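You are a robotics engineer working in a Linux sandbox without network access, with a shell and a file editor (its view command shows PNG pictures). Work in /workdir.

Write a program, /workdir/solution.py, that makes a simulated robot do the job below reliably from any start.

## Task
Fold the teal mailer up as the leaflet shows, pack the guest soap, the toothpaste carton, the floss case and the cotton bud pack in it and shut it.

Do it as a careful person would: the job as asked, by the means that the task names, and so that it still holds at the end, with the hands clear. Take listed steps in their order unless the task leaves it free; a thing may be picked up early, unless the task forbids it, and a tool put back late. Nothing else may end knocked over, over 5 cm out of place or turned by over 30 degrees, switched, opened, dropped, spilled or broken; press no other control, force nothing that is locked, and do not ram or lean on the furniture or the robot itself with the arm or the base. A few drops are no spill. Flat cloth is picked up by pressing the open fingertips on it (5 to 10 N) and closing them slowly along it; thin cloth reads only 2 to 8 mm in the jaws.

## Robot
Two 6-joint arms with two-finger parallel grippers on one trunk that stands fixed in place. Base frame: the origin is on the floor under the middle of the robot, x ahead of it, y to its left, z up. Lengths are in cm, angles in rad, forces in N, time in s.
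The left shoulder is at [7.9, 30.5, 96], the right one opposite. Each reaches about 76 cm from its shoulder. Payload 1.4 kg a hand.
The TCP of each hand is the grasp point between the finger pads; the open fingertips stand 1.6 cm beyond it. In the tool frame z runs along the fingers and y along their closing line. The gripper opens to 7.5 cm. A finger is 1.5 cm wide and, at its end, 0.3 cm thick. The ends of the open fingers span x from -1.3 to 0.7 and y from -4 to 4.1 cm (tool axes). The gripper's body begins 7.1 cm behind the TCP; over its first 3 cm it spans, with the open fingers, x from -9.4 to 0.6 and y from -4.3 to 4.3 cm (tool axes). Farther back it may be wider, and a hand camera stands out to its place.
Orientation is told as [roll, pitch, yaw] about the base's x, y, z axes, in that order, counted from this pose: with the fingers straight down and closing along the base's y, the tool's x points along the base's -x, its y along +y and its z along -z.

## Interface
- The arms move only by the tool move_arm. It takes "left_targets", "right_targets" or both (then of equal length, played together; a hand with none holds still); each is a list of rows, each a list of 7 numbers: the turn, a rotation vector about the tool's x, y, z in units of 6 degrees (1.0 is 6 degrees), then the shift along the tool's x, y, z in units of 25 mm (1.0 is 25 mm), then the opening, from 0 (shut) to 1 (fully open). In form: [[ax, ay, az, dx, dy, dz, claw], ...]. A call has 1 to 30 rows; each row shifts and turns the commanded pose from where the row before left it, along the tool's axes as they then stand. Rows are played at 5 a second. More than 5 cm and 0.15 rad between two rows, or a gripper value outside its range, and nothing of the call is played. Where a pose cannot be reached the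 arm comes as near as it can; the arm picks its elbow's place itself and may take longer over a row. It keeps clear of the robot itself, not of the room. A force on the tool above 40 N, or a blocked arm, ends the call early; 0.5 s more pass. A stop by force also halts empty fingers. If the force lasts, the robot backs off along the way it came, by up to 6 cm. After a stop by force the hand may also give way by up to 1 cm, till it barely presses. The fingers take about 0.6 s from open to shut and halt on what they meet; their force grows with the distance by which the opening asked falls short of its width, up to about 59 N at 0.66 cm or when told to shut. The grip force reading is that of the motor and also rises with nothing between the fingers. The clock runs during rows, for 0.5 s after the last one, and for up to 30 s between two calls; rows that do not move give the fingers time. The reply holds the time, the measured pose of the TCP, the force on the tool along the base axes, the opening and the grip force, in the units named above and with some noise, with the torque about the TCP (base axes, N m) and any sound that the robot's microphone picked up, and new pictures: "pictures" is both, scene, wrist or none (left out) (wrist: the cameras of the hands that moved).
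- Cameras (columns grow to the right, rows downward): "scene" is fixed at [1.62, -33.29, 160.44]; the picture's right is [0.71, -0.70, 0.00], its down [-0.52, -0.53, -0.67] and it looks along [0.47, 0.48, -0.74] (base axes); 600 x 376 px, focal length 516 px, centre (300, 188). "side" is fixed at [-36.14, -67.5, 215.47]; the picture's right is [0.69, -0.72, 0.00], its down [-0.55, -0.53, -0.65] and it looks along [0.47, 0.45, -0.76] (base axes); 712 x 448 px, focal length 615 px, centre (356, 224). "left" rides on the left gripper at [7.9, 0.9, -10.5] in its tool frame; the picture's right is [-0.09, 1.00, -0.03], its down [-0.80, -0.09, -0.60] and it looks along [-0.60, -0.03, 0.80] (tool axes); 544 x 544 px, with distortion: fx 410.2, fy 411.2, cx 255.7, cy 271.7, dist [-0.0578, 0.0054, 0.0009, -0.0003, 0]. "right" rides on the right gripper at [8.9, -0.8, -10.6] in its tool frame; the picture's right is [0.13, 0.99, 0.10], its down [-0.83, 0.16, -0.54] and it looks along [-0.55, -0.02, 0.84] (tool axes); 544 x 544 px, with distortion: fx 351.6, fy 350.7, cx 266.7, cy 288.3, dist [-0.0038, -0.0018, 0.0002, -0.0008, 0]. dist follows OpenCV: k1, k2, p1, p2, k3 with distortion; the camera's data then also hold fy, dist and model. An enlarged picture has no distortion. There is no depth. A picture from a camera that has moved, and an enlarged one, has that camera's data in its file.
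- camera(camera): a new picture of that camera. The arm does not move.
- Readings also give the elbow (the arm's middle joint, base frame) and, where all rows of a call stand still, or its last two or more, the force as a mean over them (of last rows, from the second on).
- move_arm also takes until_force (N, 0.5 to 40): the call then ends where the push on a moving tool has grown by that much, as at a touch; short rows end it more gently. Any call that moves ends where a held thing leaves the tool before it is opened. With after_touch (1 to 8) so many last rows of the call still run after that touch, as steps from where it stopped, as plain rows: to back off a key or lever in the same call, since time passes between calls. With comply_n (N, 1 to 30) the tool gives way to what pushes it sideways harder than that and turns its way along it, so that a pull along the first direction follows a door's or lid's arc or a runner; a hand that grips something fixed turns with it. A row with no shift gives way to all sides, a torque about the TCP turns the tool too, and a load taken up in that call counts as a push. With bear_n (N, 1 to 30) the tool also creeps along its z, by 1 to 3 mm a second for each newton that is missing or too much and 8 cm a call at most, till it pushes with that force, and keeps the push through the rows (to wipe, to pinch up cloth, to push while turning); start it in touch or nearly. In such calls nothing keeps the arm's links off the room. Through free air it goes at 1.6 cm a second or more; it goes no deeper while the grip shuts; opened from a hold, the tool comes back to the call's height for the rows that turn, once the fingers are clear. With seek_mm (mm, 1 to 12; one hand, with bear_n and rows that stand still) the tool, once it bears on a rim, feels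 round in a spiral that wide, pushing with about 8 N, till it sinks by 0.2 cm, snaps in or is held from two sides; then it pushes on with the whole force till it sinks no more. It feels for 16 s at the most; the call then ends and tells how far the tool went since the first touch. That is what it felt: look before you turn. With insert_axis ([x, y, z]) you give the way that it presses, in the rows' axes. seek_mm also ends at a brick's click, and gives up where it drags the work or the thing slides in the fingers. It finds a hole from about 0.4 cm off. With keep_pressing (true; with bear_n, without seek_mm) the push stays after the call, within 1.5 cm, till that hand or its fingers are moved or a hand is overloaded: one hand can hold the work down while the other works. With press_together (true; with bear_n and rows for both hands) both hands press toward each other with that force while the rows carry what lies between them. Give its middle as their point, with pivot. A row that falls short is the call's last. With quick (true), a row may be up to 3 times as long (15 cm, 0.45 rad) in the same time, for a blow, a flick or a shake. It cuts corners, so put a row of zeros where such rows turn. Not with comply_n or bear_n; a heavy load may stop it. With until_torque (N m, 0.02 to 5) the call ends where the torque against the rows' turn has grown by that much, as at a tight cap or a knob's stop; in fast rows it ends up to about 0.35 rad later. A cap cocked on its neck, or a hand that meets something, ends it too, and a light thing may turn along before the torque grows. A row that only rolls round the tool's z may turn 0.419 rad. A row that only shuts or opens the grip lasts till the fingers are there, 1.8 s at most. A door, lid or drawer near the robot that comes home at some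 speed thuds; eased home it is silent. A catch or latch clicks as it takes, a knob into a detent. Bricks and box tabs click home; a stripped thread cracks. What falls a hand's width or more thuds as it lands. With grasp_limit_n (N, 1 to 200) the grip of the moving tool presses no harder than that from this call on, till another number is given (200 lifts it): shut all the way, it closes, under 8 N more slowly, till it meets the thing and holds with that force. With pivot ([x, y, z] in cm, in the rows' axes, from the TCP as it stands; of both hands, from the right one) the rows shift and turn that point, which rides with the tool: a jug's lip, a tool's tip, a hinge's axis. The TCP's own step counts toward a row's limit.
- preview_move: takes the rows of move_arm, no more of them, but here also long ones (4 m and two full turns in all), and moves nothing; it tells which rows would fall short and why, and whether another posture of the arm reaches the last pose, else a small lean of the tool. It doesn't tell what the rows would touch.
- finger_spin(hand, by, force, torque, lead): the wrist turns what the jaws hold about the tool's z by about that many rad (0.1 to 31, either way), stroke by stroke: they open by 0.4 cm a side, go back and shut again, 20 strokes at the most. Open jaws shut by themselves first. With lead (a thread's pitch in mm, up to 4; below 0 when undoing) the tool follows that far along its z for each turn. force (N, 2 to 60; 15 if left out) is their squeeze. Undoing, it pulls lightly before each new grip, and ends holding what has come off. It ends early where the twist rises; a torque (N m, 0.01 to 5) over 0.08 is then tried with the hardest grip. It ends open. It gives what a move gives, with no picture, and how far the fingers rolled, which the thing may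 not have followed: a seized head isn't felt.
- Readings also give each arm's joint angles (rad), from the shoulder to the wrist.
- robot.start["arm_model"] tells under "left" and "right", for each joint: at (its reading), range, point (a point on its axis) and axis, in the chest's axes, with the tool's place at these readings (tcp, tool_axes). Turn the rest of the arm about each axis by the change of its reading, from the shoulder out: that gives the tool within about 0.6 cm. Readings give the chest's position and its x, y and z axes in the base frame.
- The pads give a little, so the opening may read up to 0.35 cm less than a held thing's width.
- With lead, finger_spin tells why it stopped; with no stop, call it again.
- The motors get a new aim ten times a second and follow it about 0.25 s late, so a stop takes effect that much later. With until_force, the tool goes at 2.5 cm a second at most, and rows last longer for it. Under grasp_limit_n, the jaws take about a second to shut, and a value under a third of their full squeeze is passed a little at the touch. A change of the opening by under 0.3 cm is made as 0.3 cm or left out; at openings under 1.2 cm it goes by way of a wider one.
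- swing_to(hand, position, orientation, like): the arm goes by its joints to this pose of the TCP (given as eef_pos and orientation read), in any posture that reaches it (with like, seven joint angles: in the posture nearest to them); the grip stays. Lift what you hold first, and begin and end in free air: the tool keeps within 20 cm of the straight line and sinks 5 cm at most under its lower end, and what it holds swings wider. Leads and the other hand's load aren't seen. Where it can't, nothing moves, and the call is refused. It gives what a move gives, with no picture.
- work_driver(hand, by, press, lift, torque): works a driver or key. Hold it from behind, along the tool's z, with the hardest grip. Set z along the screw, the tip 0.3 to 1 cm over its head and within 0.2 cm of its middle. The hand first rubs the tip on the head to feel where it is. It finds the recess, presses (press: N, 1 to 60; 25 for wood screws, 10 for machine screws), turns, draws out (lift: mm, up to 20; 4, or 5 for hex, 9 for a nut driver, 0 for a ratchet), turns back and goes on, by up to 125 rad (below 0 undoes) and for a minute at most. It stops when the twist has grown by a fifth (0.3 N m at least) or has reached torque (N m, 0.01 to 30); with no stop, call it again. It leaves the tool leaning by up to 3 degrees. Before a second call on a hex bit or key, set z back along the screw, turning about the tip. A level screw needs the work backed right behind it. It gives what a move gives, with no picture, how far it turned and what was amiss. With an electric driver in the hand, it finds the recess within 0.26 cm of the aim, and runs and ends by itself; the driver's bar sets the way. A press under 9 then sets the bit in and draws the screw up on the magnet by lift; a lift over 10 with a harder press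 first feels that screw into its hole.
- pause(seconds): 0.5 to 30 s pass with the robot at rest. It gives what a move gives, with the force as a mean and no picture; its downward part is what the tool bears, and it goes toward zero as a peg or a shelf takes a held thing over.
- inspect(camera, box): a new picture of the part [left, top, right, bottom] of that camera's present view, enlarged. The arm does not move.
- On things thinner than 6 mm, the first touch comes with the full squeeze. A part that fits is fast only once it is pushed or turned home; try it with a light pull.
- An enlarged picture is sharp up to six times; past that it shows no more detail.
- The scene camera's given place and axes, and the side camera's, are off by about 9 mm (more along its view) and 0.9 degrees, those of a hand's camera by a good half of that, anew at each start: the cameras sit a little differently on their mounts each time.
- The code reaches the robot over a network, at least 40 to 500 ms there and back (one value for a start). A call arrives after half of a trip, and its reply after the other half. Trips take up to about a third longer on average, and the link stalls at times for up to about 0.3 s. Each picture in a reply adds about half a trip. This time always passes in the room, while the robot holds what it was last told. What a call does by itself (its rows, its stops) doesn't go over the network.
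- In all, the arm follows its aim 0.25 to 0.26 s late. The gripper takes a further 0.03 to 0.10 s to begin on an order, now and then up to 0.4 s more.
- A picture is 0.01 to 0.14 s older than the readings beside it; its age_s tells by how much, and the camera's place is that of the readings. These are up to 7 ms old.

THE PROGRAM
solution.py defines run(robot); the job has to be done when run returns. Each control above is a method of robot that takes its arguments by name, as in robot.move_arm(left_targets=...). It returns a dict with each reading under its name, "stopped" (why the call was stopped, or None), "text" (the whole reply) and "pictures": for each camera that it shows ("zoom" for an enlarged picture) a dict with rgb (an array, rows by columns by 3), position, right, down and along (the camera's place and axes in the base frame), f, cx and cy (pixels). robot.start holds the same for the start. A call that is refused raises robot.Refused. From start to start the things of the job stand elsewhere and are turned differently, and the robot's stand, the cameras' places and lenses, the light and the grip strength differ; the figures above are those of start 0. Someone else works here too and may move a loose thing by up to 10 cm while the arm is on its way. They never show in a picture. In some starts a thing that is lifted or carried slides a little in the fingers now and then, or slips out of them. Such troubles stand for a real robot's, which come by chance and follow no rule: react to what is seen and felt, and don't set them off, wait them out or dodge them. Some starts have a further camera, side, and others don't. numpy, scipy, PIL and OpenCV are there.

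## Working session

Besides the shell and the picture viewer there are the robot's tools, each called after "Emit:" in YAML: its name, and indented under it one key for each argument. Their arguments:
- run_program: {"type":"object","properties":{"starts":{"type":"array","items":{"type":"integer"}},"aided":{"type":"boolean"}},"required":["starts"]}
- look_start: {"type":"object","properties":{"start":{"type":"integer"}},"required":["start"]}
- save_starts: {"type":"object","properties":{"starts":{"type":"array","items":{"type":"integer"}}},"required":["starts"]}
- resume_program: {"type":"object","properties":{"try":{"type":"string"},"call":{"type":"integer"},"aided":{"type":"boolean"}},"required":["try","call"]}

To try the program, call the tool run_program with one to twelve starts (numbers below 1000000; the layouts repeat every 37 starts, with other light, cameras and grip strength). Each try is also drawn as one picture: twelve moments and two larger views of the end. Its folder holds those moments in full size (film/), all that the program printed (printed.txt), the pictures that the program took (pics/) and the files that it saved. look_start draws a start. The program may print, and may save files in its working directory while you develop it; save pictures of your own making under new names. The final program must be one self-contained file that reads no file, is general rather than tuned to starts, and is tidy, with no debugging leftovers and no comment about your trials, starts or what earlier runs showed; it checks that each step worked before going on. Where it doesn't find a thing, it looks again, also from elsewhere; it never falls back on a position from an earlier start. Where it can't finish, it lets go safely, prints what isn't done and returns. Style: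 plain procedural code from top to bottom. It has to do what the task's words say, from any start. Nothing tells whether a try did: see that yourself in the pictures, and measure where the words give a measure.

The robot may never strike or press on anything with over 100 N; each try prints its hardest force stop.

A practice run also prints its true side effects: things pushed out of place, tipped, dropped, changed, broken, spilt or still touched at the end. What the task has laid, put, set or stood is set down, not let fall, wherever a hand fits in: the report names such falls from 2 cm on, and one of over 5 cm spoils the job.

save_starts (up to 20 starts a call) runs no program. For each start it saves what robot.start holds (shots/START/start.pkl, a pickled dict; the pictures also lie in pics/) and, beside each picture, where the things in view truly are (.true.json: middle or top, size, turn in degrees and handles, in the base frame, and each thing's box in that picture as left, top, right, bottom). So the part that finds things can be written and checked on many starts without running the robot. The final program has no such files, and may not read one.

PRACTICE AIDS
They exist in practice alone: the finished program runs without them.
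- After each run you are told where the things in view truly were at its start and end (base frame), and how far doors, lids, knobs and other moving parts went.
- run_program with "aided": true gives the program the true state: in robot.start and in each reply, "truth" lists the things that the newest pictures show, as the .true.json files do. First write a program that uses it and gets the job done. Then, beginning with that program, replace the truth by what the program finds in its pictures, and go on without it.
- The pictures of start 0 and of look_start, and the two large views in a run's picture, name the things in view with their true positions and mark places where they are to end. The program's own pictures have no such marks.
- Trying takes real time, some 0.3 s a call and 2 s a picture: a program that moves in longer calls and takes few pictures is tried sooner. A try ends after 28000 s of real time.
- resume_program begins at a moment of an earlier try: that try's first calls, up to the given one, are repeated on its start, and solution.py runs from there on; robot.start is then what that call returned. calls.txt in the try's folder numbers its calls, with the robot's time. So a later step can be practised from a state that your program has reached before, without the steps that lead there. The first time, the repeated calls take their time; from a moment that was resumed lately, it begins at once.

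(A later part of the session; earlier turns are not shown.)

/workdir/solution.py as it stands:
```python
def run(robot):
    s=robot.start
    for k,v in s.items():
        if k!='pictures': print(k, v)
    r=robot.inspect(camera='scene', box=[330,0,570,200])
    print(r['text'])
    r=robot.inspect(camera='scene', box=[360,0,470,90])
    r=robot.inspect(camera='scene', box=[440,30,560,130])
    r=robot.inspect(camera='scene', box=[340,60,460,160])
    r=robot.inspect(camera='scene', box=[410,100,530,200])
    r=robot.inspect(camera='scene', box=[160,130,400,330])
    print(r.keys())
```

View /workdir/m.png

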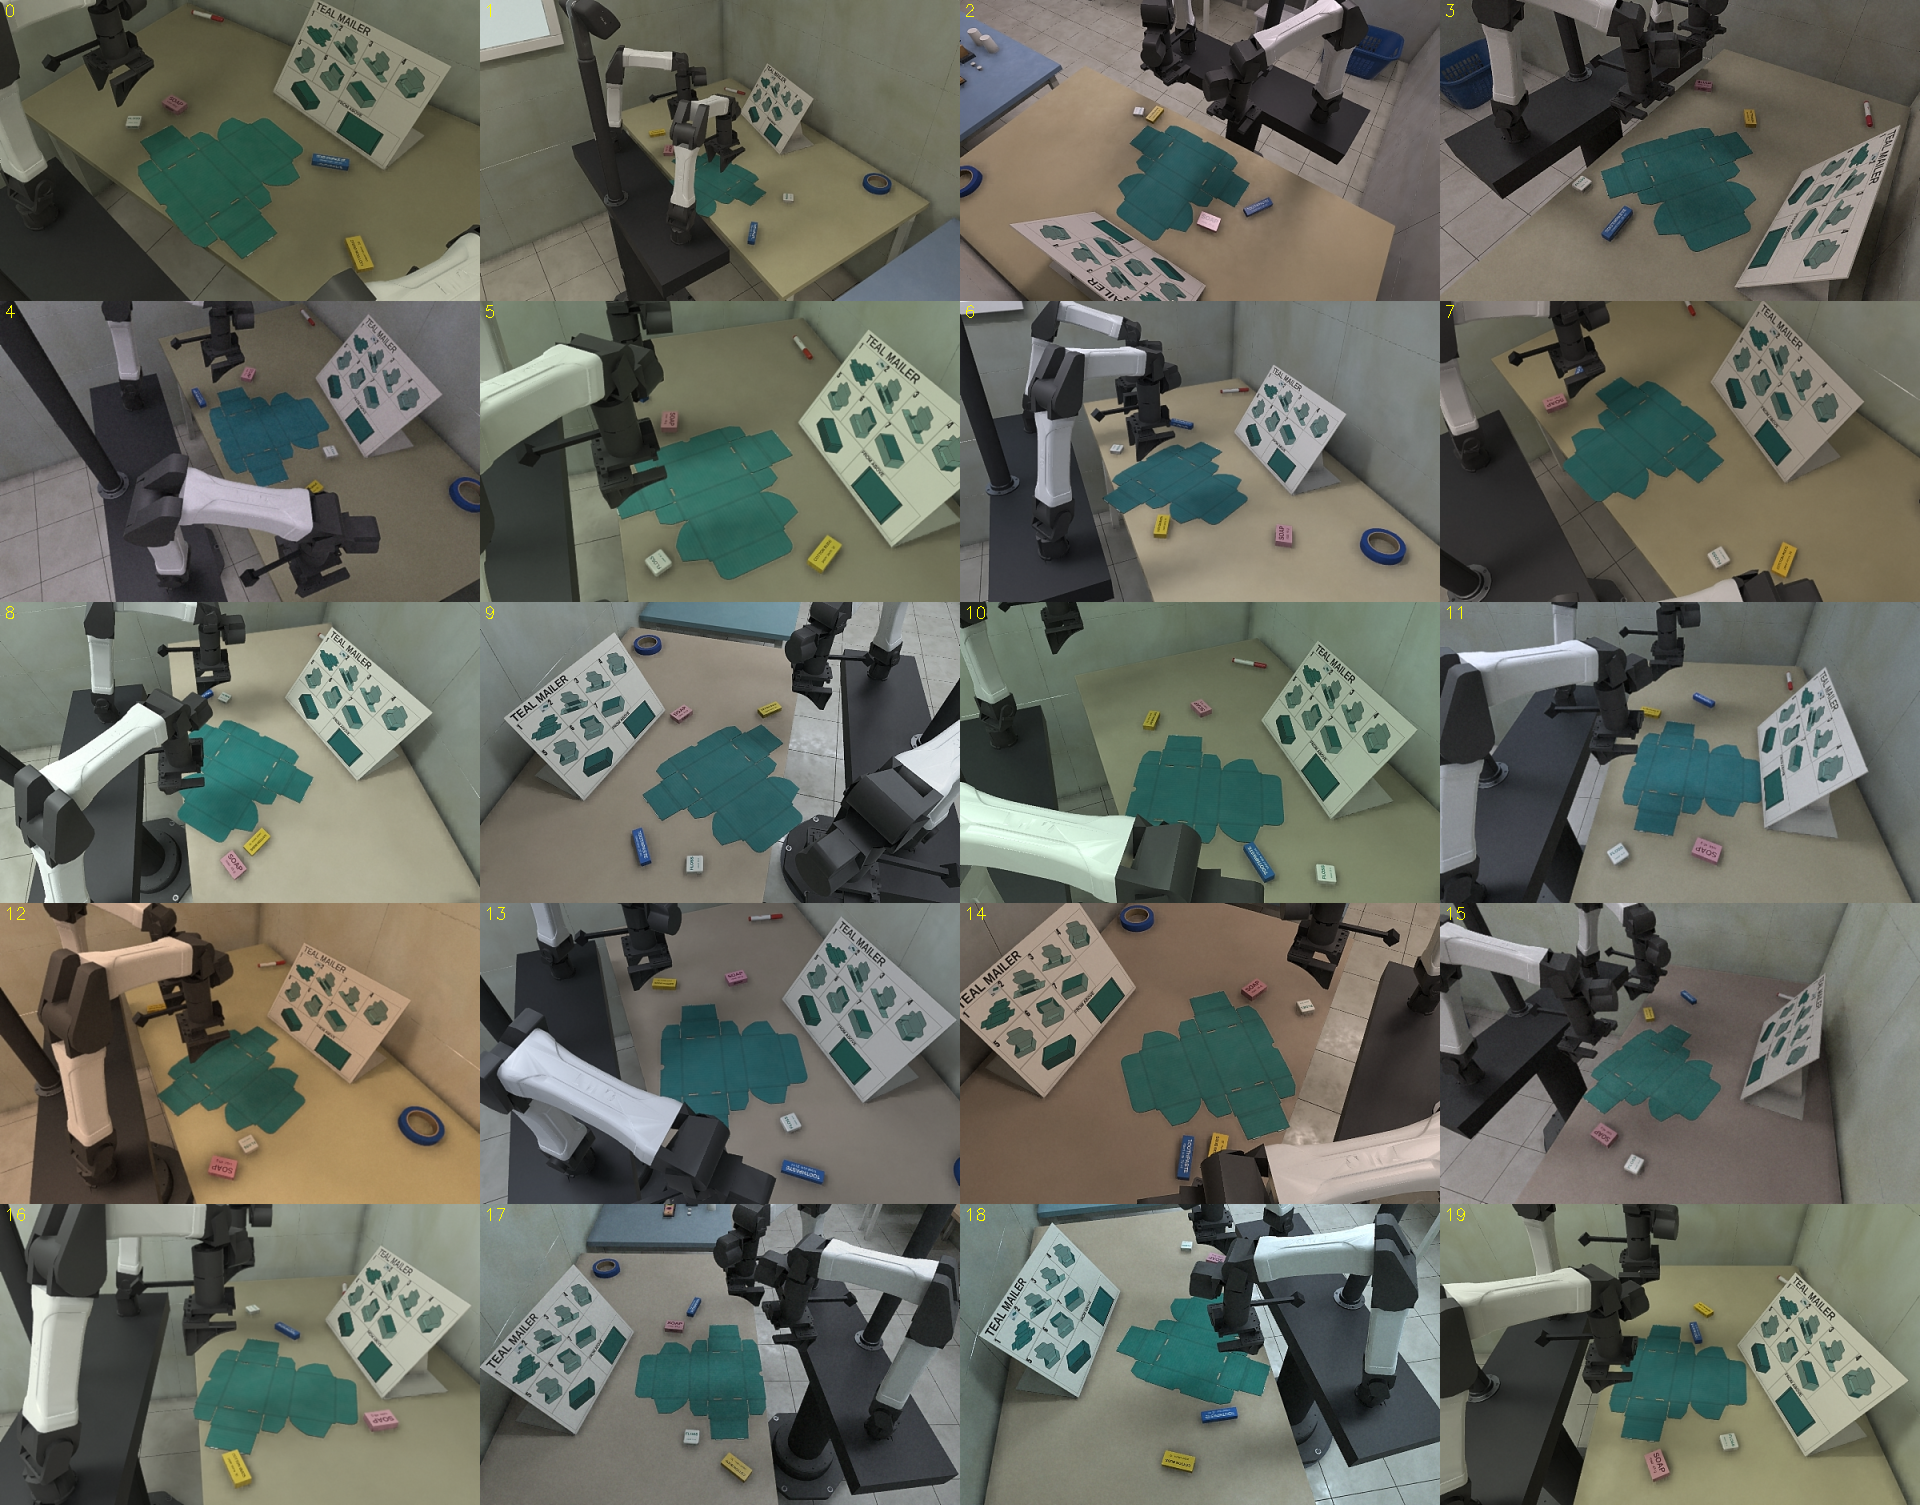

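```bash
cd /workdir; python3 -c "
import numpy,scipy,cv2,PIL;print(numpy.__version__,scipy.__version__,cv2.__version__,PIL.__version__)
try:
  import matplotlib;print('mpl')
except Exception as e: print(e)
"; which gcc g++ cc; cat runs/002_start0/pics/006_zoom.json; echo
python3 -c "
import json,pickle,numpy as np
np.set_printoptions(precision=2,suppress=True)
for i in range(20):
    s=pickle.load(open(f'shots/{i}/start.pkl','rb'))
    if i==0: print(s.keys(), s['pictures']['left'].keys())
    print(i,s['left_eef_pos'],s['right_eef_pos'],s['chest position'],[(k,np.array(p['position']),round(p['f']),p['rgb'].shape[:2]) for k,p in s['pictures'].items() if k in('scene','side')], [(round(p['f']),p['rgb'].shape[:2]) for k,p in s['pictures'].items() if k in('left','right')])
seen={}
for i in range(20):
  for c in ['scene','side','left','right']:
    t=json.load(open(f'shots/{i}/pics/000_{c}.true.json'))['things']
    m=[x for x in t if x['name']=='teal mailer']
    if not m: continue
    m=m[0]; a=np.radians(m['yaw']); R=np.array([[np.cos(a),np.sin(a)],[-np.sin(a),np.cos(a)]])
    for x in t:
        if 'moves' in x:
            f=lambda p:R@(np.array(p[:2])-m['centre'][:2])
            seen.setdefault(x['name'],[]).append(np.r_[f(x['centre']),f(x['pivot']),R@x['axis'][:2],x['shut_open'],f(x['handles'][0]) if 'handles' in x else [0,0]])
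        else: seen.setdefault(x['name'],[]).append(np.zeros(1))
for k,v in seen.items(): print(k,len(v),np.mean(v,0))
"
```

```text
2.3.5 1.16.1 4.12.0 12.3.0
No module named 'matplotlib'
{"position": [1.62, -33.29, 160.44], "right": [0.715, -0.6991, 0.0], "down": [-0.5201, -0.5319, -0.6683], "along": [0.4672, 0.4778, -0.7439], "f": 971.1, "cx": 337.6, "cy": 109.0, "age_s": 0.109}
dict_keys(['stopped', 'text', 'time_s', 'left_eef_pos', 'left_orientation', 'left_ft_force', 'left_moment', 'left_gripper_width', 'left_gripper_force', 'left_joint angles', 'left_elbow', 'right_eef_pos', 'right_orientation', 'right_ft_force', 'right_moment', 'right_gripper_width', 'right_gripper_force', 'right_joint angles', 'right_elbow', 'chest position', 'chest axes', 'pictures', 'arm_model']) dict_keys(['position', 'right', 'down', 'along', 'f', 'cx', 'cy', 'fy', 'dist', 'model', 'age_s', 'rgb'])
0 [31.31, 37.77, 99.62] [30.79, -37.57, 94.8] [0.0, -0.0, 96.02] [('scene', array([  1.62, -33.29, 160.44]), 516, (376, 600)), ('side', array([-36.14, -67.5 , 215.47]), 615, (448, 712))] [(352, (544, 544)), (410, (544, 544))]
1 [29.97, 14.63, 100.59] [30.82, -12.7, 94.93] [-0.01, -0.0, 96.01] [('scene', array([ -33.56, -117.42,  188.12]), 516, (376, 600)), ('side', array([ 91.48, -59.43, 150.42]), 504, (448, 712))] [(350, (544, 544)), (313, (544, 544))]
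2 [30.99, 11.48, 94.7] [29.95, -14.61, 97.04] [-0.01, -0.0, 96.0] [('scene', array([ 82.47,  35.26, 159.06]), 342, (376, 600)), ('side', array([ 23.81,  54.83, 155.74]), 581, (448, 712))] [(362, (544, 544)), (315, (544, 544))]
3 [30.22, 14.12, 101.17] [31.41, -10.46, 94.16] [0.02, 0.01, 96.01] [('scene', array([ 80.13, -54.64, 145.74]), 405, (376, 600)), ('side', array([  4.57,  62.21, 145.72]), 458, (448, 712))] [(375, (544, 544)), (377, (544, 544))]
4 [32.07, 22.89, 98.49] [30.03, -40.13, 95.93] [-0.0, -0.0, 96.01] [('scene', array([ 14.56, -54.08, 165.36]), 395, (376, 600)), ('side', array([-13.54,  67.27, 191.84]), 615, (448, 712))] [(319, (544, 544)), (339, (544, 544))]
5 [31.73, 23.49, 94.82] [26.86, -4.81, 97.88] [0.0, 0.01, 95.97] [('scene', array([ 29.42, -49.65, 151.75]), 497, (376, 600)), ('side', array([ -65.54, -135.27,  197.67]), 615, (448, 712))] [(387, (544, 544)), (363, (544, 544))]
6 [34.74, 18.84, 94.44] [30.68, -13.11, 97.51] [-0.0, 0.01, 96.0] [('scene', array([  10.26, -105.17,  157.76]), 516, (376, 600)), ('side', array([ 79.86, -71.84, 139.33]), 448, (448, 712))] [(391, (544, 544)), (346, (544, 544))]
7 [33.75, 32.29, 95.48] [30.53, -38.93, 95.39] [-0.03, 0.0, 95.98] [('scene', array([ 20.26, -42.74, 170.3 ]), 496, (376, 600)), ('side', array([ 88.33, -36.99, 170.31]), 456, (448, 712))] [(390, (544, 544)), (406, (544, 544))]
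8 [36.74, 31.23, 95.53] [27.18, -1.01, 97.88] [0.0, -0.01, 95.99] [('scene', array([ 40.96, -38.  , 163.09]), 368, (376, 600)), ('side', array([ 35.  , -80.84, 224.35]), 615, (448, 712))] [(354, (544, 544)), (398, (544, 544))]
9 [22.26, 49.65, 101.87] [26.63, -5.61, 94.94] [-0.01, 0.01, 95.99] [('scene', array([ 39.84,  73.17, 160.73]), 440, (376, 600)), ('side', array([ 37.73, -51.03, 157.03]), 482, (448, 712))] [(318, (544, 544)), (318, (544, 544))]
10 [24.31, 48.23, 102.33] [27.81, -44.06, 101.48] [0.01, -0.01, 95.99] [('scene', array([ 27.76, -64.23, 159.14]), 499, (376, 600)), ('side', array([ 95.13, -88.31, 178.23]), 615, (448, 712))] [(360, (544, 544)), (376, (544, 544))]
11 [34.69, 38.79, 95.53] [26.93, 1.27, 95.57] [0.01, -0.01, 96.01] [('scene', array([ 46.13, -46.57, 146.49]), 370, (376, 600)), ('side', array([-31.04, -68.07, 207.62]), 615, (448, 712))] [(327, (544, 544)), (365, (544, 544))]
12 [30.67, 12.51, 94.73] [31.11, -11.85, 97.54] [0.02, -0.01, 95.98] [('scene', array([ 24.08, -65.8 , 150.49]), 377, (376, 600)), ('side', array([ 80.79,  56.51, 153.09]), 554, (448, 712))] [(330, (544, 544)), (340, (544, 544))]
13 [25.86, 8.42, 98.57] [24.19, -48.45, 97.19] [0.0, -0.0, 96.0] [('scene', array([ 27.26, -64.4 , 160.17]), 457, (376, 600)), ('side', array([  14.52, -111.22,  217.35]), 615, (448, 712))] [(365, (544, 544)), (414, (544, 544))]
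14 [27.05, 45.6, 100.24] [29.1, -16.36, 99.01] [0.01, -0.0, 96.02] [('scene', array([ 28.27,  56.24, 163.18]), 516, (376, 600)), ('side', array([ 84.9 , -29.78, 163.16]), 478, (448, 712))] [(362, (544, 544)), (315, (544, 544))]
15 [36.26, 15.91, 94.48] [36.13, -15.27, 94.47] [0.02, -0.01, 96.0] [('scene', array([ 81.57, -54.62, 148.02]), 345, (376, 600)), ('side', array([ 34.11, -23.02, 176.28]), 450, (448, 712))] [(377, (544, 544)), (331, (544, 544))]
16 [34.13, 29.44, 96.79] [27.08, -3.61, 97.44] [0.0, -0.01, 96.0] [('scene', array([ 33.93, -65.24, 136.42]), 438, (376, 600)), ('side', array([ 72.06,  74.08, 154.06]), 458, (448, 712))] [(319, (544, 544)), (372, (544, 544))]
17 [24.86, 11.02, 101.9] [31.5, -10.81, 98.98] [-0.0, 0.02, 96.01] [('scene', array([ 52.46,  65.25, 160.89]), 407, (376, 600)), ('side', array([ 80.42, -93.42, 177.09]), 615, (448, 712))] [(358, (544, 544)), (391, (544, 544))]
18 [31.12, 12.26, 95.1] [28.92, -16.54, 100.63] [-0.02, -0.01, 96.0] [('scene', array([ 53.79,  55.83, 158.29]), 432, (376, 600)), ('side', array([ 59.48, -70.25, 159.51]), 423, (448, 712))] [(361, (544, 544)), (403, (544, 544))]
19 [31.58, 23.52, 101.59] [27.23, -0.9, 94.38] [0.0, 0.0, 96.0] [('scene', array([ 48.17, -45.15, 148.26]), 372, (376, 600)), ('side', array([ 67.09,  74.32, 148.22]), 524, (448, 712))] [(378, (544, 544)), (386, (544, 544))]
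teal mailer 80 [0.]
guest soap 80 [0.]
teal mailer inside 80 [0.]
toothpaste carton 80 [0.]
floss case 80 [0.]
cotton bud pack 80 [0.]
teal mailer left front ear 64 [-12.61  -8.82  -9.96  -9.03   0.     1.    90.     0.   -14.68  -8.43]
teal mailer left wall top 48 [-16.76  -0.   -16.42  -0.    -0.     1.    90.     0.     0.     0.  ]
teal mailer left outer wall 52 [-13.39   0.   -10.34  -0.02  -0.     1.    90.     0.     0.     0.  ]
teal mailer left inner wall 44 [-20.11  -0.02 -17.1   -0.01  -0.     1.    90.     0.   -22.33  -0.  ]
teal mailer front wall 68 [-0.01 -8.94  0.   -5.91 -1.    0.   90.    0.    0.    0.  ]
teal mailer left back ear 28 [-12.61   8.79  -9.98   9.02  -0.     1.    90.     0.   -14.68   8.42]
teal mailer back wall 56 [ 0.01  8.96  0.    5.89  1.   -0.   90.    0.    0.    0.  ]
teal mailer right front ear 68 [12.61 -8.83  9.98 -9.05 -0.   -1.   90.    0.   14.67 -8.43]
teal mailer left lid wing 20 [-11.44  17.82  -9.18  17.57  -0.     1.    90.     0.   -13.6   19.05]
teal mailer right outer wall 68 [13.39 -0.02 10.33 -0.01 -0.   -1.   90.    0.    0.    0.  ]
teal mailer lid 32 [ 0.04 17.73  0.02 12.    1.   -0.   90.    0.    0.    0.  ]
teal mailer right back ear 48 [12.61  8.79 10.    9.   -0.   -1.   90.    0.   14.7   8.39]
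teal mailer tuck flap 20 [ 0.09 26.15  0.07 23.45  1.   -0.   90.    0.    0.09 28.07]
teal mailer right wall top 64 [16.78 -0.05 16.42 -0.05 -0.   -1.   90.    0.    0.    0.  ]
teal mailer right inner wall 64 [20.11 -0.06 17.1  -0.03 -0.   -1.   90.    0.   22.33 -0.05]
teal mailer right lid wing 28 [11.5  17.79  9.24 17.56 -0.   -1.   90.    0.   13.65 19.01]which: no gcc in (/usr/local/sbin:/usr/local/bin:/usr/sbin:/usr/bin:/sbin:/bin)
which: no g++ in (/usr/local/sbin:/usr/local/bin:/usr/sbin:/usr/bin:/sbin:/bin)
which: no cc in (/usr/local/sbin:/usr/local/bin:/usr/sbin:/usr/bin:/sbin:/bin)
```

```bash
mkdir -p /workdir/dev; cd /workdir; cat > dev/base.py <<'E'
import numpy as np, cv2, pickle, time
from scipy.spatial.transform import Rotation as Rot
np.set_printoptions(precision=2, suppress=True, linewidth=200)
R0 = np.diag([-1.0, 1.0, -1.0])
def T_of(R, p):
    T = np.eye(4); T[:3, :3] = R; T[:3, 3] = p; return T
def rv(v): return Rot.from_rotvec(v).as_matrix()
def Rx(d): return rv([np.radians(d), 0, 0])
def Ry(d): return rv([0, np.radians(d), 0])
def Rz(d): return rv([0, 0, np.radians(d)])
def logR(R): return Rot.from_matrix(R).as_rotvec()
def read_pose(r, h):
    return T_of(Rot.from_euler('xyz', r[h + '_orientation']).as_matrix() @ R0, r[h + '_eef_pos'])
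JI = [0, 1, 3, 4, 5, 6]
class Kin:
    def __init__(s, start, h):
        m = start['arm_model'][h]
        C = T_of(np.array(start['chest axes']).T, start['chest position'])
        s.at = np.array(m['at'])[JI]; s.rng = np.array(m['range'])[JI]
        s.pt = np.array(m['point'])[JI] @ C[:3, :3].T + C[:3, 3]
        ax = np.array(m['axis'])[JI] @ C[:3, :3].T; s.ax = ax / np.linalg.norm(ax, axis=1)[:, None]
        u, _, vt = np.linalg.svd(np.array(m['tool_axes']).T)
        s.M = C @ T_of(u @ vt, m['tcp'])
    def fk(s, q, jac=False):
        T = np.eye(4); A = []; P = []
        for i in range(6):
            A.append(T[:3, :3] @ s.ax[i]); P.append(T[:3, :3] @ s.pt[i] + T[:3, 3])
            R = rv(s.ax[i] * (q[i] - s.at[i])); T = T @ T_of(R, s.pt[i] - R @ s.pt[i])
        T = T @ s.M
        if not jac: return T
        A = np.array(A); P = np.array(P)
        return T, np.r_[np.cross(A, T[:3, 3] - P).T, A.T], P
    def ik(s, Tg, q0, n=60):
        q = np.array(q0, float); W = np.array([1, 1, 1, 20, 20, 20.])
        for _ in range(n):
            T, J, _P = s.fk(q, True)
            e = np.r_[Tg[:3, 3] - T[:3, 3], logR(Tg[:3, :3] @ T[:3, :3].T)] * W
            if np.linalg.norm(e) < 1e-3: break
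            J = J * W[:, None]
            dq = np.linalg.solve(J.T @ J + 0.5 * np.eye(6), J.T @ e)
            dq *= min(1, 0.4 / (np.abs(dq).max() + 1e-9))
            q = np.clip(q + dq, s.rng[:, 0], s.rng[:, 1])
        return q, np.linalg.norm(e)
def joints(r, h): return np.array(r[h + '_joint angles'])[JI]
def row_between(A, B, g):
    return list(logR(A[:3, :3].T @ B[:3, :3]) / np.radians(6)) + list(A[:3, :3].T @ (B[:3, 3] - A[:3, 3]) / 2.5) + [float(g)]
def interp(A, B, t):
    return T_of(A[:3, :3] @ rv(t * logR(A[:3, :3].T @ B[:3, :3])), A[:3, 3] + t * (B[:3, 3] - A[:3, 3]))
def nsteps(A, B, step=3.0, turn=0.12):
    return max(1, int(np.ceil(np.linalg.norm(B[:3, 3] - A[:3, 3]) / step)), int(np.ceil(np.linalg.norm(logR(A[:3, :3].T @ B[:3, :3])) / turn)))
class Bot:
    def __init__(s, robot):
        s.robot = robot; s.r = robot.start; s.log = [robot.start]
        s.cmd = {h: read_pose(s.r, h) for h in ('left', 'right')}
        s.g = {h: min(1, s.r[h + '_gripper_width'] / 7.5) for h in ('left', 'right')}
        if 'arm_model' in s.r: s.kin = {h: Kin(s.r, h) for h in ('left', 'right')}
    def play(s, paths, hold=0, **kw):
        """paths: hand -> list of (T, g)"""
        n = max(len(p) for p in paths.values()) + hold
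        paths = {h: list(p) + [p[-1]] * (n - len(p)) for h, p in paths.items()}
        pics = kw.pop('pictures', 'none')
        for k in range(0, n, 30):
            a = {}
            for h, p in paths.items():
                rows = []
                for T, g in p[k:k + 30]:
                    rows.append([float(x) for x in row_between(s.cmd[h], T, g)]); s.cmd[h] = T; s.g[h] = g
                a[h + '_targets'] = rows
            s.r = s.robot.move_arm(pictures=pics if k + 30 >= n else 'none', **a, **kw)
            s.log.append(dict(s.r, cmd={h: s.cmd[h].copy() for h in s.cmd}))
            if s.r['stopped']: print('STOP', s.r['stopped']); break
        return s.r
    def go(s, left=None, right=None, gl=None, gr=None, step=3.0, turn=0.12, **kw):
        tg = {h: (T if T is not None else s.cmd[h], s.g[h] if g is None else g) for h, T, g in (('left', left, gl), ('right', right, gr)) if T is not None or g is not None}
        n = max(nsteps(s.cmd[h], T, step, turn) for h, (T, g) in tg.items())
        return s.play({h: [(interp(s.cmd[h], T, (k + 1) / n), g) for k in range(n)] for h, (T, g) in tg.items()}, **kw)
    def err(s, h):
        M = read_pose(s.r, h); C = s.cmd[h]
        return M[:3, 3] - C[:3, 3], np.degrees(logR(M[:3, :3] @ C[:3, :3].T))
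    def show(s, h, tag=''):
        e, a = s.err(h)
        print(f"{tag} t={s.r['time_s']:.1f} {h[0]} pos", np.array(s.r[h + '_eef_pos']), 'err', e, a, 'F', np.array(s.r[h + '_ft_force']), 'w', s.r[h + '_gripper_width'], s.r[h + '_gripper_force'])
    def cam(s, c):
        r = s.robot.camera(camera=c); s.log.append(dict(r, last=s.r if False else {k: v for k, v in s.r.items() if k != 'pictures'})); return r
    def save(s): pickle.dump(s.log, open('log.pkl', 'wb'))
def down(p, yaw=0, pitch=0, roll=0):
    return T_of(Rz(yaw) @ Ry(pitch) @ Rx(roll) @ R0, p)
E
cat > dev/e1.py <<'E'
def run(robot):
    b = Bot(robot)
    try:
        r = b.go(left=down([40, 25, 98]), pictures='wrist'); b.show('left'); print(r['text'])
        r = robot.pause(seconds=2); b.r = r; b.show('left')
        for k in range(3):
            b.go(left=b.cmd['left']); b.show('left', 'still')
        for d in [0.1]*6 + [-0.1]*8:
            T = b.cmd['left'].copy(); T[0, 3] += d; b.go(left=T); b.show('left', f'dx{d}')
        for d in [0.1]*5 + [-0.1]*8:
            T = b.cmd['left'].copy(); T[2, 3] += d; b.go(left=T); b.show('left', f'dz{d}')
        for p, yaw, pitch in [([38, 20, 100], 0, 15), ([42, 22, 104], 0, 30), ([40, 15, 100], -40, 20), ([42, 28, 98], 40, 20), ([50, 20, 98], 0, 10), ([45, 20, 90], 0, 20), ([40, 32, 84], 0, 10), ([40, 8, 84], 0, 10), ([58, 18, 86], 0, 0)]:
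            b.go(left=down(p, yaw, -pitch * -1 if False else pitch), pictures='wrist', hold=1); b.show('left'); print(joints(b.r, 'left'))
        b.go(left=down([45, 15, 90], 0, 0), gl=0.0, hold=3, pictures='both'); b.show('left')
        b.go(gl=0.5, hold=3, pictures='wrist'); b.show('left')
        r = robot.camera(camera='side'); print(r.keys(), r['text'])
    finally:
        b.save()
E
cat > mk.sh <<'E'
#!/bin/bash
cd /workdir/dev; cat "$@" > ../solution.py
E
chmod +x mk.sh; ./mk.sh base.py e1.py
```

```text
(no output)
```

Emit:
run_program:
  starts: [0]
  aided: true

```text
start 0: the program ran to its end; ended at 55 s after 44 calls; force stops 0; side effects: none; picture: runs/003_start0/film.png
truly, at the start (base frame, cm): teal mailer middle [40.7, 19.9, 73.9], turned -97.0 degrees; guest soap middle [54.3, 47.6, 74.7], turned -84.0 degrees; teal mailer inside top [41.1, 19.8, 74.0], turned -97.0 degrees; toothpaste carton middle [69.0, 0.3, 74.7], turned -58.0 degrees; floss case middle [41.3, 50.4, 74.6], turned -47.0 degrees; cotton bud pack middle [51.7, -20.3, 74.6], turned 56.0 degrees; teal mailer left front ear middle [33.4, 33.4, 73.9], turned to -0.0 degrees (shut 90.0, open 0.0); teal mailer left wall top middle [42.6, 36.5, 73.9], turned to 0.0 degrees (shut 90.0, open 0.0); teal mailer left outer wall middle [42.3, 33.2, 73.9], turned to -0.0 degrees (shut 90.0, open 0.0); teal mailer left inner wall middle [43.0, 39.9, 73.9], turned to 0.0 degrees (shut 90.0, open 0.0); teal mailer front wall middle [31.8, 20.9, 73.9], turned to 0.0 degrees (shut 90.0, open 0.0); teal mailer left back ear middle [50.9, 31.4, 73.9], turned to 0.0 degrees (shut 90.0, open 0.0); teal mailer back wall middle [49.6, 18.8, 73.9], turned to -0.0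 degrees (shut 90.0, open 0.0); teal mailer right front ear middle [30.5, 8.4, 73.9], turned to -0.0 degrees (shut 90.0, open 0.0); teal mailer left lid wing middle [59.7, 29.2, 73.9], turned to 0.0 degrees (shut 90.0, open 0.0); teal mailer right outer wall middle [39.1, 6.6, 73.9], turned to -0.0 degrees (shut 90.0, open 0.0)
truly, at the end (base frame, cm): teal mailer middle [40.7, 19.9, 73.9], turned -97.0 degrees; guest soap middle [54.3, 47.6, 74.7], turned -84.0 degrees; teal mailer inside top [41.1, 19.8, 74.0], turned -97.0 degrees; toothpaste carton middle [69.0, 0.3, 74.7], turned -58.0 degrees; floss case middle [41.3, 50.4, 74.6], turned -47.0 degrees; cotton bud pack middle [51.7, -20.3, 74.6], turned 56.0 degrees; teal mailer back wall middle [49.6, 18.8, 73.9], turned to -0.0 degrees (shut 90.0, open 0.0); teal mailer right back ear middle [48.0, 6.3, 73.9], turned to 0.0 degrees (shut 90.0, open 0.0); teal mailer lid middle [58.3, 17.8, 73.9], turned to -0.0 degrees (shut 90.0, open 0.0); teal mailer right outer wall middle [39.1, 6.6, 73.9], turned to -0.0 degrees (shut 90.0, open 0.0); teal mailer right lid wing middle [57.1, 6.4, 73.9], turned to 0.0 degrees (shut 90.0, open 0.0); teal mailer left back ear middle [50.9, 31.4, 73.9], turned to 0.0 degrees (shut 90.0, open 0.0); teal mailer right wall top middle [38.7, 3.2, 73.9], turned to 0.0 degrees (shut 90.0, open 0.0); teal mailer front wall middle [31.8, 20.9, 73.9], turned to 0.0 degrees (shut 90.0, open 0.0); teal mailer left lid wing middle [59.7, 29.2, 73.9], turned to 0.0 degrees (shut 90.0, open 0.0); teal mailer left outer wall middle [42.3, 33.2, 73.9], turned to -0.0 degrees (shut 90.0, open 0.0)
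truly, parts that move: teal mailer left front ear turns from 90 (shut) to 0 (open) degrees: -0 at the start, -0 to -0 on the way, -0 at the end; teal mailer left wall top turns from 90 (shut) to 0 (open) degrees: 0 at the start, 0 to 0 on the way, 0 at the end; teal mailer left outer wall turns from 90 (shut) to 0 (open) degrees: -0 at the start, -0 to -0 on the way, -0 at the end; teal mailer left inner wall turns from 90 (shut) to 0 (open) degrees: 0 at the start, 0 to 0 on the way, 0 at the end; teal mailer front wall turns from 90 (shut) to 0 (open) degrees: 0 at the start, 0 to 0 on the way, 0 at the end; teal mailer left back ear turns from 90 (shut) to 0 (open) degrees: 0 at the start, 0 to 0 on the way, 0 at the end; teal mailer back wall turns from 90 (shut) to 0 (open) degrees: -0 at the start, -0 to -0 on the way, -0 at the end; teal mailer right front ear turns from 90 (shut) to 0 (open) degrees: -0 at the start, -0 to -0 on the way, -0 at the end
  ] F [-0.1  0.6  0. ] w 7.5 0.0
dz-0.1 t=25.1 l pos [39.88 24.96 98.32] err [ 0.08 -0.04 -0.08] [-0.11  0.29  0.  ] F [0.7 0.1 0.9] w 7.5 0.0
dz-0.1 t=25.9 l pos [39.8  24.97 98.22] err [ 0.   -0.03 -0.08] [-0.06  0.4   0.  ] F [-0.4  0.   0.3] w 7.5 0.1
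dz-0.1 t=26.9 l pos [39.81 24.99 98.17] err [ 0.01 -0.01 -0.03] [-0.06  0.4   0.  ] F [1.3 0.6 0.2] w 7.5 0.0
dz-0.1 t=27.7 l pos [39.84 24.99 98.07] err [ 0.04 -0.01 -0.03] [-0.06  0.4   0.  ] F [2.5 0.  0.2] w 7.5 0.0
dz-0.1 t=28.6 l pos [39.82 24.99 97.96] err [ 0.02 -0.01 -0.04] [-0.06  0.52  0.  ] F [ 0.6 -0.2  0.1] w 7.5 0.0
dz-0.1 t=29.5 l pos [39.79 25.   97.84] err [-0.01  0.   -0.06] [-0.11  0.57  0.  ] F [ 1.7 -0.6 -0.7] w 7.5 0.1
dz-0.1 t=30.4 l pos [39.81 24.99 97.76] err [ 0.01 -0.01 -0.04] [-0.11  0.57  0.  ] F [ 0.4 -0.4  0.7] w 7.5 0.1
dz-0.1 t=31.3 l pos [39.78 24.98 97.6 ] err [-0.02 -0.02 -0.1 ] [-0.    0.57 -0.  ] F [1.6 0.1 0.3] w 7.5 0.0
 t=32.4 l pos [39.07 23.47 98.45] err [ 1.07  3.47 -1.55] [ -0.01 -10.59  -0.11] F [-1.4  0.9 -1.2] w 7.5 0.0
[0.17 0.51 1.19 1.52 1.56 0.17]
 t=33.4 l pos [39.07 23.48 98.45] err [-2.93  1.48 -5.55] [ -0.03 -25.59  -0.11] F [-1.   0.3 -0.5] w 7.5 0.0
[0.17 0.51 1.19 1.52 1.56 0.17]
 t=35.5 l pos [39.   16.39 93.69] err [-1.    1.39 -6.31] [ -0.27 -24.66   0.33] F [ 1.7 -0.7 -0.1] w 7.5 0.1
[ 0.53  0.47  1.43  1.21  1.84 -0.12]
 t=38.9 l pos [41.57 29.35 92.82] err [-0.43  1.35 -5.18] [  0.08 -24.93  -0.41] F [0.6 0.1 0.4] w 7.5 0.1
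[-0.15  0.35  1.64  1.02  1.33  0.51]
 t=41.1 l pos [48.8  21.29 96.39] err [-1.2   1.29 -1.61] [ -0.46 -25.41   0.26] F [-3.3  1.7 -0.8] w 7.5 0.1
[0.2  0.58 1.13 1.17 1.61 0.2 ]
 t=42.9 l pos [47.78 21.3  87.37] err [ 2.78  1.3  -2.63] [  0.03 -25.73  -0.12] F [-0.4  0.   1. ] w 7.5 0.1
[0.19 0.73 1.23 1.08 1.59 0.19]
 t=44.9 l pos [45.67 33.33 79.29] err [ 5.67  1.33 -4.71] [  0.42 -24.49   0.35] F [ 1.8 -0.3 -0.4] w 7.5 0.0
[-0.08  0.61  1.79  0.49  1.56 -0.07]
 t=47.5 l pos [45.65  9.27 79.47] err [ 5.65  1.27 -4.53] [ -0.24 -25.3   -0.29] F [-0.3 -0.4  0.3] w 7.5 0.0
[0.48 0.76 1.51 0.63 1.69 0.46]
 t=49.8 l pos [61.15 19.27 89.1 ] err [3.15 1.27 3.1 ] [  0.19 -25.21   0.15] F [-4.   0.9 -0.3] w 7.5 0.1
[0.2  1.07 0.58 1.06 1.66 0.19]
 t=52.2 l pos [47.72 16.35 86.75] err [ 2.72  1.35 -3.25] [ -0.31 -24.69  -0.17] F [ 1.6 -0.9 -0.2] w 0.0 42.6
 t=54.3 l pos [47.73 16.4  86.75] err [ 2.73  1.4  -3.25] [ -0.15 -24.81  -0.19] F [2.3 0.9 0.3] w 3.8 0.0
dict_keys(['stopped', 'text', 'taken', 'truth', 'pictures']) taken
```

```bash
cd /workdir; head -c 5000 runs/003_start0/printed.txt; ls runs/003_start0 runs/003_start0/pics | head -30
```

```text
 t=1.8 l pos [39.92 25.08 98.  ] err [-0.08  0.08  0.  ] [-0.11  0.   -0.11] F [-4.1 -0.4 -1.4] w 7.5 0.1
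time_s: 1.8
left_eef_pos: [39.92, 25.08, 98.0]
left_orientation: [-0.002, 0.0, -0.002]
left_ft_force: [-4.1, -0.4, -1.4]
left_moment: [-0.02, -0.02, -0.04]
left_gripper_width: 7.5
left_gripper_force: 0.1
left_joint angles: [0.127, 0.45, 0.0, 1.269, 1.421, 1.569, 0.126]
left_elbow: [19.41, 28.31, 119.8]
right_eef_pos: [30.8, -37.57, 94.8]
right_orientation: [-0.01, 0.005, -0.001]
right_ft_force: [-0.4, 1.7, -1.1]
right_moment: [0.02, 0.01, 0.01]
right_gripper_width: 7.5
right_gripper_force: 0.0
right_joint angles: [-0.248, 0.122, 0.0, 1.824, 1.199, 1.583, -0.246]
right_elbow: [11.08, -31.3, 122.21]
left joints allow a turn about the tool's z of: [2.269, -1.92]
chest position: [0.0, -0.0, 96.02]
chest axes: [[1.0, 0.0, 0.0], [0.0, 1.0, 0.0], [0.0, 0.0, 1.0]]
 t=4.6 l pos [39.95 25.05 98.01] err [-0.05  0.05  0.01] [-0.11 -0.11 -0.11] F [-1.4  0.  -0.7] w 7.5 0.1
still t=5.5 l pos [39.95 25.05 98.01] err [-0.05  0.05  0.01] [-0.11 -0.11 -0.11] F [-1.8  0.8 -0.8] w 7.5 0.1
still t=6.4 l pos [39.95 25.05 98.01] err [-0.05  0.05  0.01] [-0.11 -0.11 -0.11] F [-0.6  0.9 -1.2] w 7.5 0.1
still t=7.3 l pos [39.95 25.05 98.01] err [-0.05  0.05  0.01] [-0.11 -0.11 -0.11] F [-0.9  0.3 -1.2] w 7.5 0.0
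dx0.1 t=8.2 l pos [40.05 25.04 98.07] err [-0.05  0.04  0.07] [-0.11 -0.11 -0.11] F [-1.7 -0.2 -0.3] w 7.5 0.1
dx0.1 t=9.1 l pos [40.14 25.03 98.1 ] err [-0.06  0.03  0.1 ] [-0.11 -0.23 -0.11] F [ 0.5 -0.6  0.1] w 7.5 0.0
dx0.1 t=9.9 l pos [40.18 25.   98.06] err [-0.12  0.    0.06] [-0.11 -0.11 -0.11] F [-1.2  0.9 -0.9] w 7.5 0.0
dx0.1 t=10.8 l pos [40.32 25.01 98.05] err [-0.08  0.01  0.05] [-0.11 -0.11 -0.11] F [-0.3  0.4 -0.3] w 7.5 0.0
dx0.1 t=11.7 l pos [40.4  25.02 98.04] err [-0.1   0.02  0.04] [-0.11 -0.   -0.  ] F [-1.2  0.3 -0.7] w 7.5 0.1
dx0.1 t=12.6 l pos [40.51 25.03 98.11] err [-0.09  0.03  0.11] [-0.11 -0.   -0.  ] F [-2.4  0.   0.1] w 7.5 0.0
dx-0.1 t=13.5 l pos [40.52 25.02 98.11] err [0.02 0.02 0.11] [-0.11 -0.06 -0.  ] F [ 0.1 -0.3 -0.7] w 7.5 0.1
dx-0.1 t=14.4 l pos [40.46 25.02 98.06] err [0.06 0.02 0.06] [-0.11  0.   -0.06] F [0.4 0.8 1.2] w 7.5 0.1
dx-0.1 t=15.3 l pos [40.4  25.   98.02] err [0.1  0.   0.02] [-0.11  0.23 -0.11] F [1.3 0.  1. ] w 7.5 0.1
dx-0.1 t=16.2 l pos [40.16 25.02 97.89] err [-0.04  0.02 -0.11] [-0.11  0.52 -0.11] F [2.5 0.3 0.9] w 7.5 0.2
dx-0.1 t=17.1 l pos [40.15 25.03 97.88] err [ 0.05  0.03 -0.12] [-0.11  0.63 -0.11] F [ 1.  -0.4 -0.2] w 7.5 0.0
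dx-0.1 t=18.0 l pos [39.99 25.06 97.87] err [-0.01  0.06 -0.13] [-0.11  0.52 -0.11] F [2.2 0.4 1.2] w 7.5 0.0
dx-0.1 t=18.9 l pos [39.85 25.03 97.9 ] err [-0.05  0.03 -0.1 ] [-0.11  0.4   0.  ] F [ 2.6 -0.8  1.5] w 7.5 0.2
dx-0.1 t=19.7 l pos [39.84 25.03 97.88] err [ 0.04  0.03 -0.12] [-0.11  0.52  0.  ] F [0.8 0.3 0.5] w 7.5 0.1
dz0.1 t=20.6 l pos [39.83 25.   97.92] err [ 0.03  0.   -0.18] [-0.11  0.52  0.  ] F [ 0.9 -0.2 -0.1] w 7.5 0.1
dz0.1 t=21.5 l pos [39.77 25.03 97.94] err [-0.03  0.03 -0.26] [-0.    0.63 -0.  ] F [0.6 0.2 0.1] w 7.5 0.0
dz0.1 t=22.4 l pos [39.78 25.05 98.02] err [-0.02  0.05 -0.28] [-0.11  0.63  0.  ] F [ 0.2  0.3 -0.3] w 7.5 0.1
dz0.1 t=23.3 l pos [39.77 25.06 98.13] err [-0.03  0.06 -0.27] [-0.11  0.63  0.  ] F [-0.2  0.4 -0.7] w 7.5 0.0
dz0.1 t=24.2 l pos [39.84 25.   98.31] err [ 0.04  0.   -0.19] [-0.11  0.4   0.  ] F [-0.1  0.6  0. ] w 7.5 0.0
dz-0.1 t=25.1 l pos [39.88 24.96 98.32] err [ 0.08 -0.04 -0.08] [-0.11  0.29  0.  ] F [0.7 0.1 0.9] w 7.5 0.0
dz-0.1 t=25.9 l pos [39.8  24.97 98.22] err [ 0.   -0.03 -0.08] [-0.06  0.4   0.  ] F [-0.4  0.   0.3] w 7.5 0.1
dz-0.1 t=26.9 l pos [39.81 24.99 98.17] err [ 0.01 -0.01 -0.03] [-0.06  0.4   0.  ] F [1.3 0.6 0.2] w 7.5 0.0
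dz-0.1 t=27.7 l pos [39.84 24.99 98.07] err [ 0.04 -0.01 -0.03] [-0.06  0.4   0.  ] F [2.5 0.  0.2] w 7.5 0.0
dz-0.1 t=28.6 l pos [39.82 24.99 97.96] err [ 0.02 -0.01 -0.04] [-0.06  0.52  0.  ] F [ 0.6 -0.2  0.1] w 7.5 0.0
dz-0.1 t=29.5 l pos [39.79 25.   97.84] err [-0.01  0.   -0.06] [-0.11  0.57  0.  ] F [ 1.7 -0.6 -0.7] w 7.5 0.1
dz-0.1 t=30.4 l pos [39.81 24.99 97.76] err [ 0.01 -0.01 -0.04] [-0.11  0.57  0.  ] F [ 0.4 -0.4  0.7] w 7.5 0.1
dz-0.1 t=31.3 l pos [39.78 24.98 97.6 ] err [-0.02 -0.02 -0.1 ] [-0.    0.57 -0.  ] F [1.6 0.1 0.3] w 7.5 0.0
 t=32.4 l pos [39.07 23.47 98.45] err [ 1.07  3.47 -1.55] [ -0.01 -10.59  -0.11] F [-1.4  0.9 -1.2] w 7.5 0.0
[0.17 0.51 1.19 1.52 1.56 0.17]
 t=33.4 l pos [39.07 23.48 98.45] err [-2.93  1.48 -5.55] [ -0.03 -25.59  -0.11] F [-1.   0.3 -0.5] w 7.5 0.0
[0.17 0.51 1.19 1.52 1.56 0.17]
 t=35.5 l pos [39.   16.39 93.69] err [-1.    1.39 -6.31] [ -0.27 -24.66   0.33] F [ 1.7 -0.7 -0.1] w 7.5 0.1
[ 0.53  0.47  1.43  1.21  1.84 -0.12]
 t=38.9 l pos [41.57 29.35 92.82] err [-0.43  1.35 -5.18] [  0.08 -24.93  -0.41] F [0.6 0.1 0.4] w 7.5 0.1
[-0.15  0.35  1.64  1.02  1.33  0.51]
 t=41.1 l pos [48.8  21.29 96.39] err [-1.2   1.29 -1.61] [ -0.46 -25.41   0.26] F [-3.3  1.7 -0.8] w 7.5 0.1
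[0.runs/003_start0:
calls.txt
film
film.png
log.pkl
pics
printed.txt
solution.py

runs/003_start0/pics:
000_left.json
000_left.png
000_right.json
000_right.png
000_scene.json
000_scene.png
000_side.json
000_side.png
001_left.json
001_left.png
038_left.json
038_left.png
040_left.json
040_left.png
041_left.json
041_left.png
042_left.json
042_left.png
044_left.json
044_left.png
```

View /workdir/runs/003_start0/film.png

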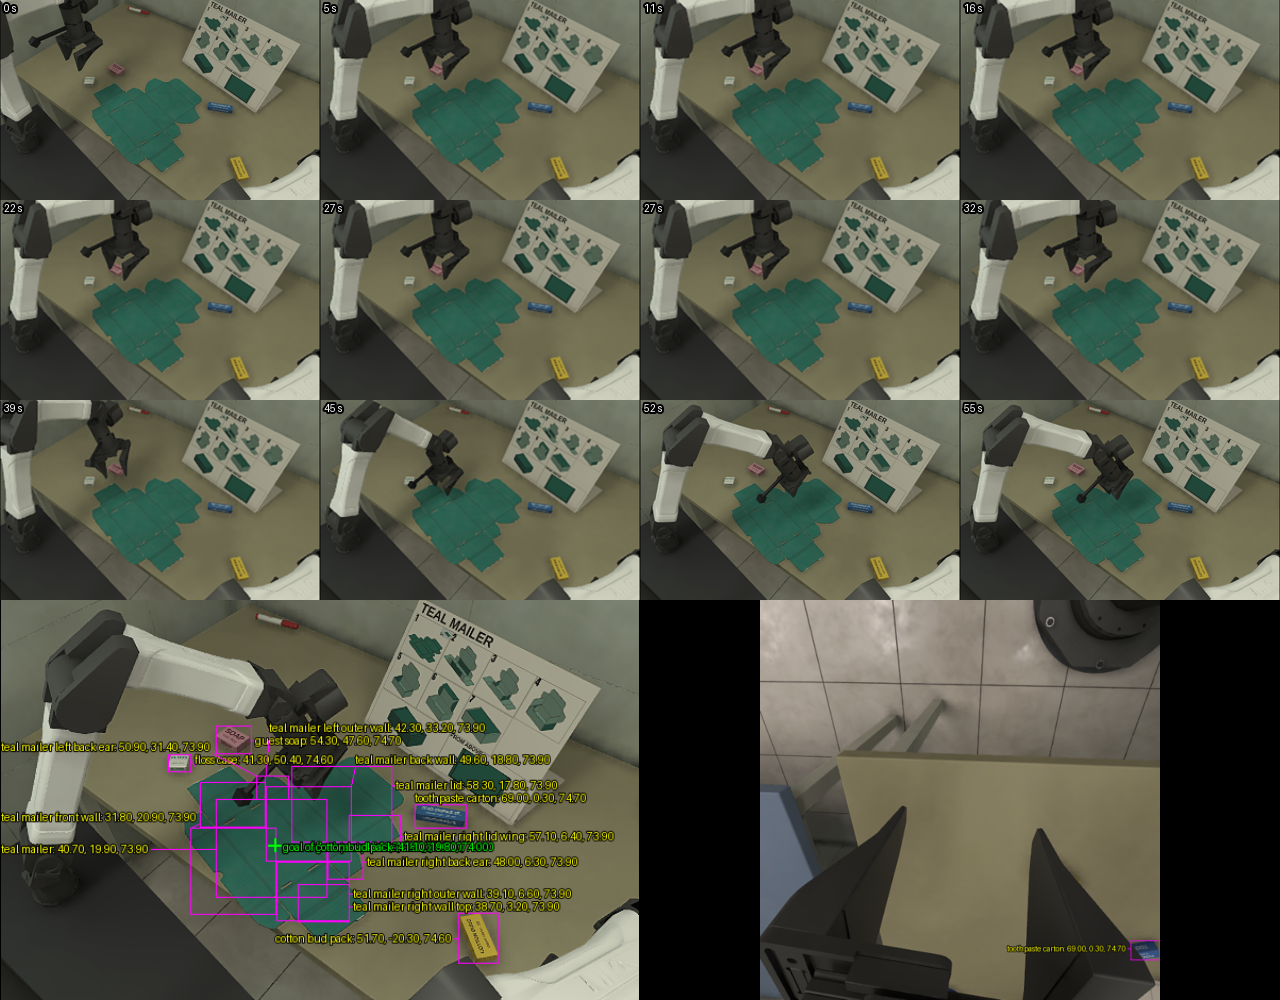

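```bash
cd /workdir; python3 -c "
import pickle
L=pickle.load(open('runs/003_start0/log.pkl','rb'))
for r in L:
    if r.get('time_s') in (32.4,33.4): print(r['text'][:400], r['text'][-600:], r['stopped'], [k for k in r if 'left_' not in k and 'right_' not in k])
"; tail -15 runs/003_start0/calls.txt; ls runs/003_start0/pics | grep png
cat > dev/e2.py <<'E'
def run(robot):
    b = Bot(robot)
    try:
        # left hand posed in mid-air; right camera looks at it from the side
        b.go(left=down([42, 14, 92], 0, 0), right=down([40, -12, 90], 0, 0), hold=1)
        b.go(right=down([42, -8, 92], 90, -50), hold=1, pictures='wrist'); b.show('right'); print(joints(b.r, 'right'))
        b.cam('right')
        b.go(gl=0.0, hold=3); b.cam('right'); b.cam('left')
        b.go(left=down([42, 14, 92], 90, 0), hold=1); b.cam('right')
        b.go(gl=1.0, hold=3); b.cam('right')
        b.go(left=down([42, 14, 92], -90, 0), hold=1); b.cam('right')
        b.go(gl=0.0, hold=3); b.cam('right')
        b.go(left=down([42, 14, 92], -45, 0), gl=0.5, hold=2); b.cam('right')
        b.go(left=down([42, 14, 92], 45, 0), hold=2); b.cam('right')
    finally:
        b.save()
E
./mk.sh base.py e2.py
```

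```text
time_s: 32.4
left_eef_pos: [39.07, 23.47, 98.45]
left_orientation: [0.0, 0.077, -0.002]
left_ft_force: [-1.4, 0.9, -1.2]
left_moment: [-0.01, -0.02, 0.0]
left_gripper_width: 7.5
left_gripper_force: 0.0
left_joint angles: [0.168, 0.506, 0.0, 1.187, 1.525, 1.559, 0.166]
left_elbow: [20.61, 27.5, 119.13]
left hand out of reach, approached as far as the arm can: row 2 (row 2: joint 4 at its end (1 is  nd out of reach, approached as far as the arm can: row 2 (row 2: joint 4 at its end (1 is at the shoulder); short by 1.9 cm and 0.087 rad)
right_eef_pos: [30.8, -37.57, 94.8]
right_orientation: [-0.01, 0.005, -0.001]
right_ft_force: [0.7, -0.2, 0.7]
right_moment: [0.01, 0.02, 0.02]
right_gripper_width: 7.5
right_gripper_force: 0.1
right_joint angles: [-0.248, 0.122, 0.0, 1.824, 1.199, 1.583, -0.246]
right_elbow: [11.08, -31.3, 122.21]
left joints allow a turn about the tool's z of: [2.269, -1.92]
chest position: [0.0, -0.0, 96.02]
chest axes: [[1.0, 0.0, 0.0], [0.0, 1.0, 0.0], [0.0, 0.0, 1.0]] None ['stopped', 'text', 'time_s', 'left hand out of reach, approached as far as the arm can', "left joints allow a turn about the tool's z of", 'chest position', 'chest axes', 'truth', 'pictures', 'cmd']
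time_s: 33.4
left_eef_pos: [39.07, 23.48, 98.45]
left_orientation: [0.0, 0.077, -0.002]
left_ft_force: [-1.0, 0.3, -0.5]
left_moment: [0.04, -0.04, -0.03]
left_gripper_width: 7.5
left_gripper_force: 0.0
left_joint angles: [0.168, 0.506, 0.0, 1.187, 1.524, 1.559, 0.166]
left_elbow: [20.61, 27.5, 119.13]
left hand out of reach, approached as far as the arm can: row 1 (row 1: joint 4 at its end (1 is out of reach, approached as far as the arm can: row 1 (row 1: joint 4 at its end (1 is at the shoulder); short by 2.1 cm and 0.087 rad)
right_eef_pos: [30.8, -37.57, 94.8]
right_orientation: [-0.01, 0.005, -0.001]
right_ft_force: [-0.1, -0.3, -0.3]
right_moment: [0.0, -0.01, -0.05]
right_gripper_width: 7.5
right_gripper_force: 0.0
right_joint angles: [-0.248, 0.122, 0.0, 1.824, 1.199, 1.583, -0.246]
right_elbow: [11.08, -31.3, 122.21]
left joints allow a turn about the tool's z of: [2.269, -1.92]
chest position: [0.0, -0.0, 96.02]
chest axes: [[1.0, 0.0, 0.0], [0.0, 1.0, 0.0], [0.0, 0.0, 1.0]] None ['stopped', 'text', 'time_s', 'left hand out of reach, approached as far as the arm can', "left joints allow a turn about the tool's z of", 'chest position', 'chest axes', 'truth', 'pictures', 'cmd']
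30 29.5 s move_arm
31 30.4 s move_arm
32 31.3 s move_arm
33 32.4 s move_arm
34 33.4 s move_arm
35 35.5 s move_arm
36 38.9 s move_arm
37 41.1 s move_arm
38 42.9 s move_arm
39 44.9 s move_arm
40 47.5 s move_arm
41 49.8 s move_arm
42 52.2 s move_arm
43 54.3 s move_arm
44 54.6 s camera
000_left.png
000_right.png
000_scene.png
000_side.png
001_left.png
038_left.png
040_left.png
041_left.png
042_left.png
044_left.png
045_left.png
046_left.png
048_left.png
049_left.png
050_left.png
050_scene.png
051_left.png
052_side.png
```

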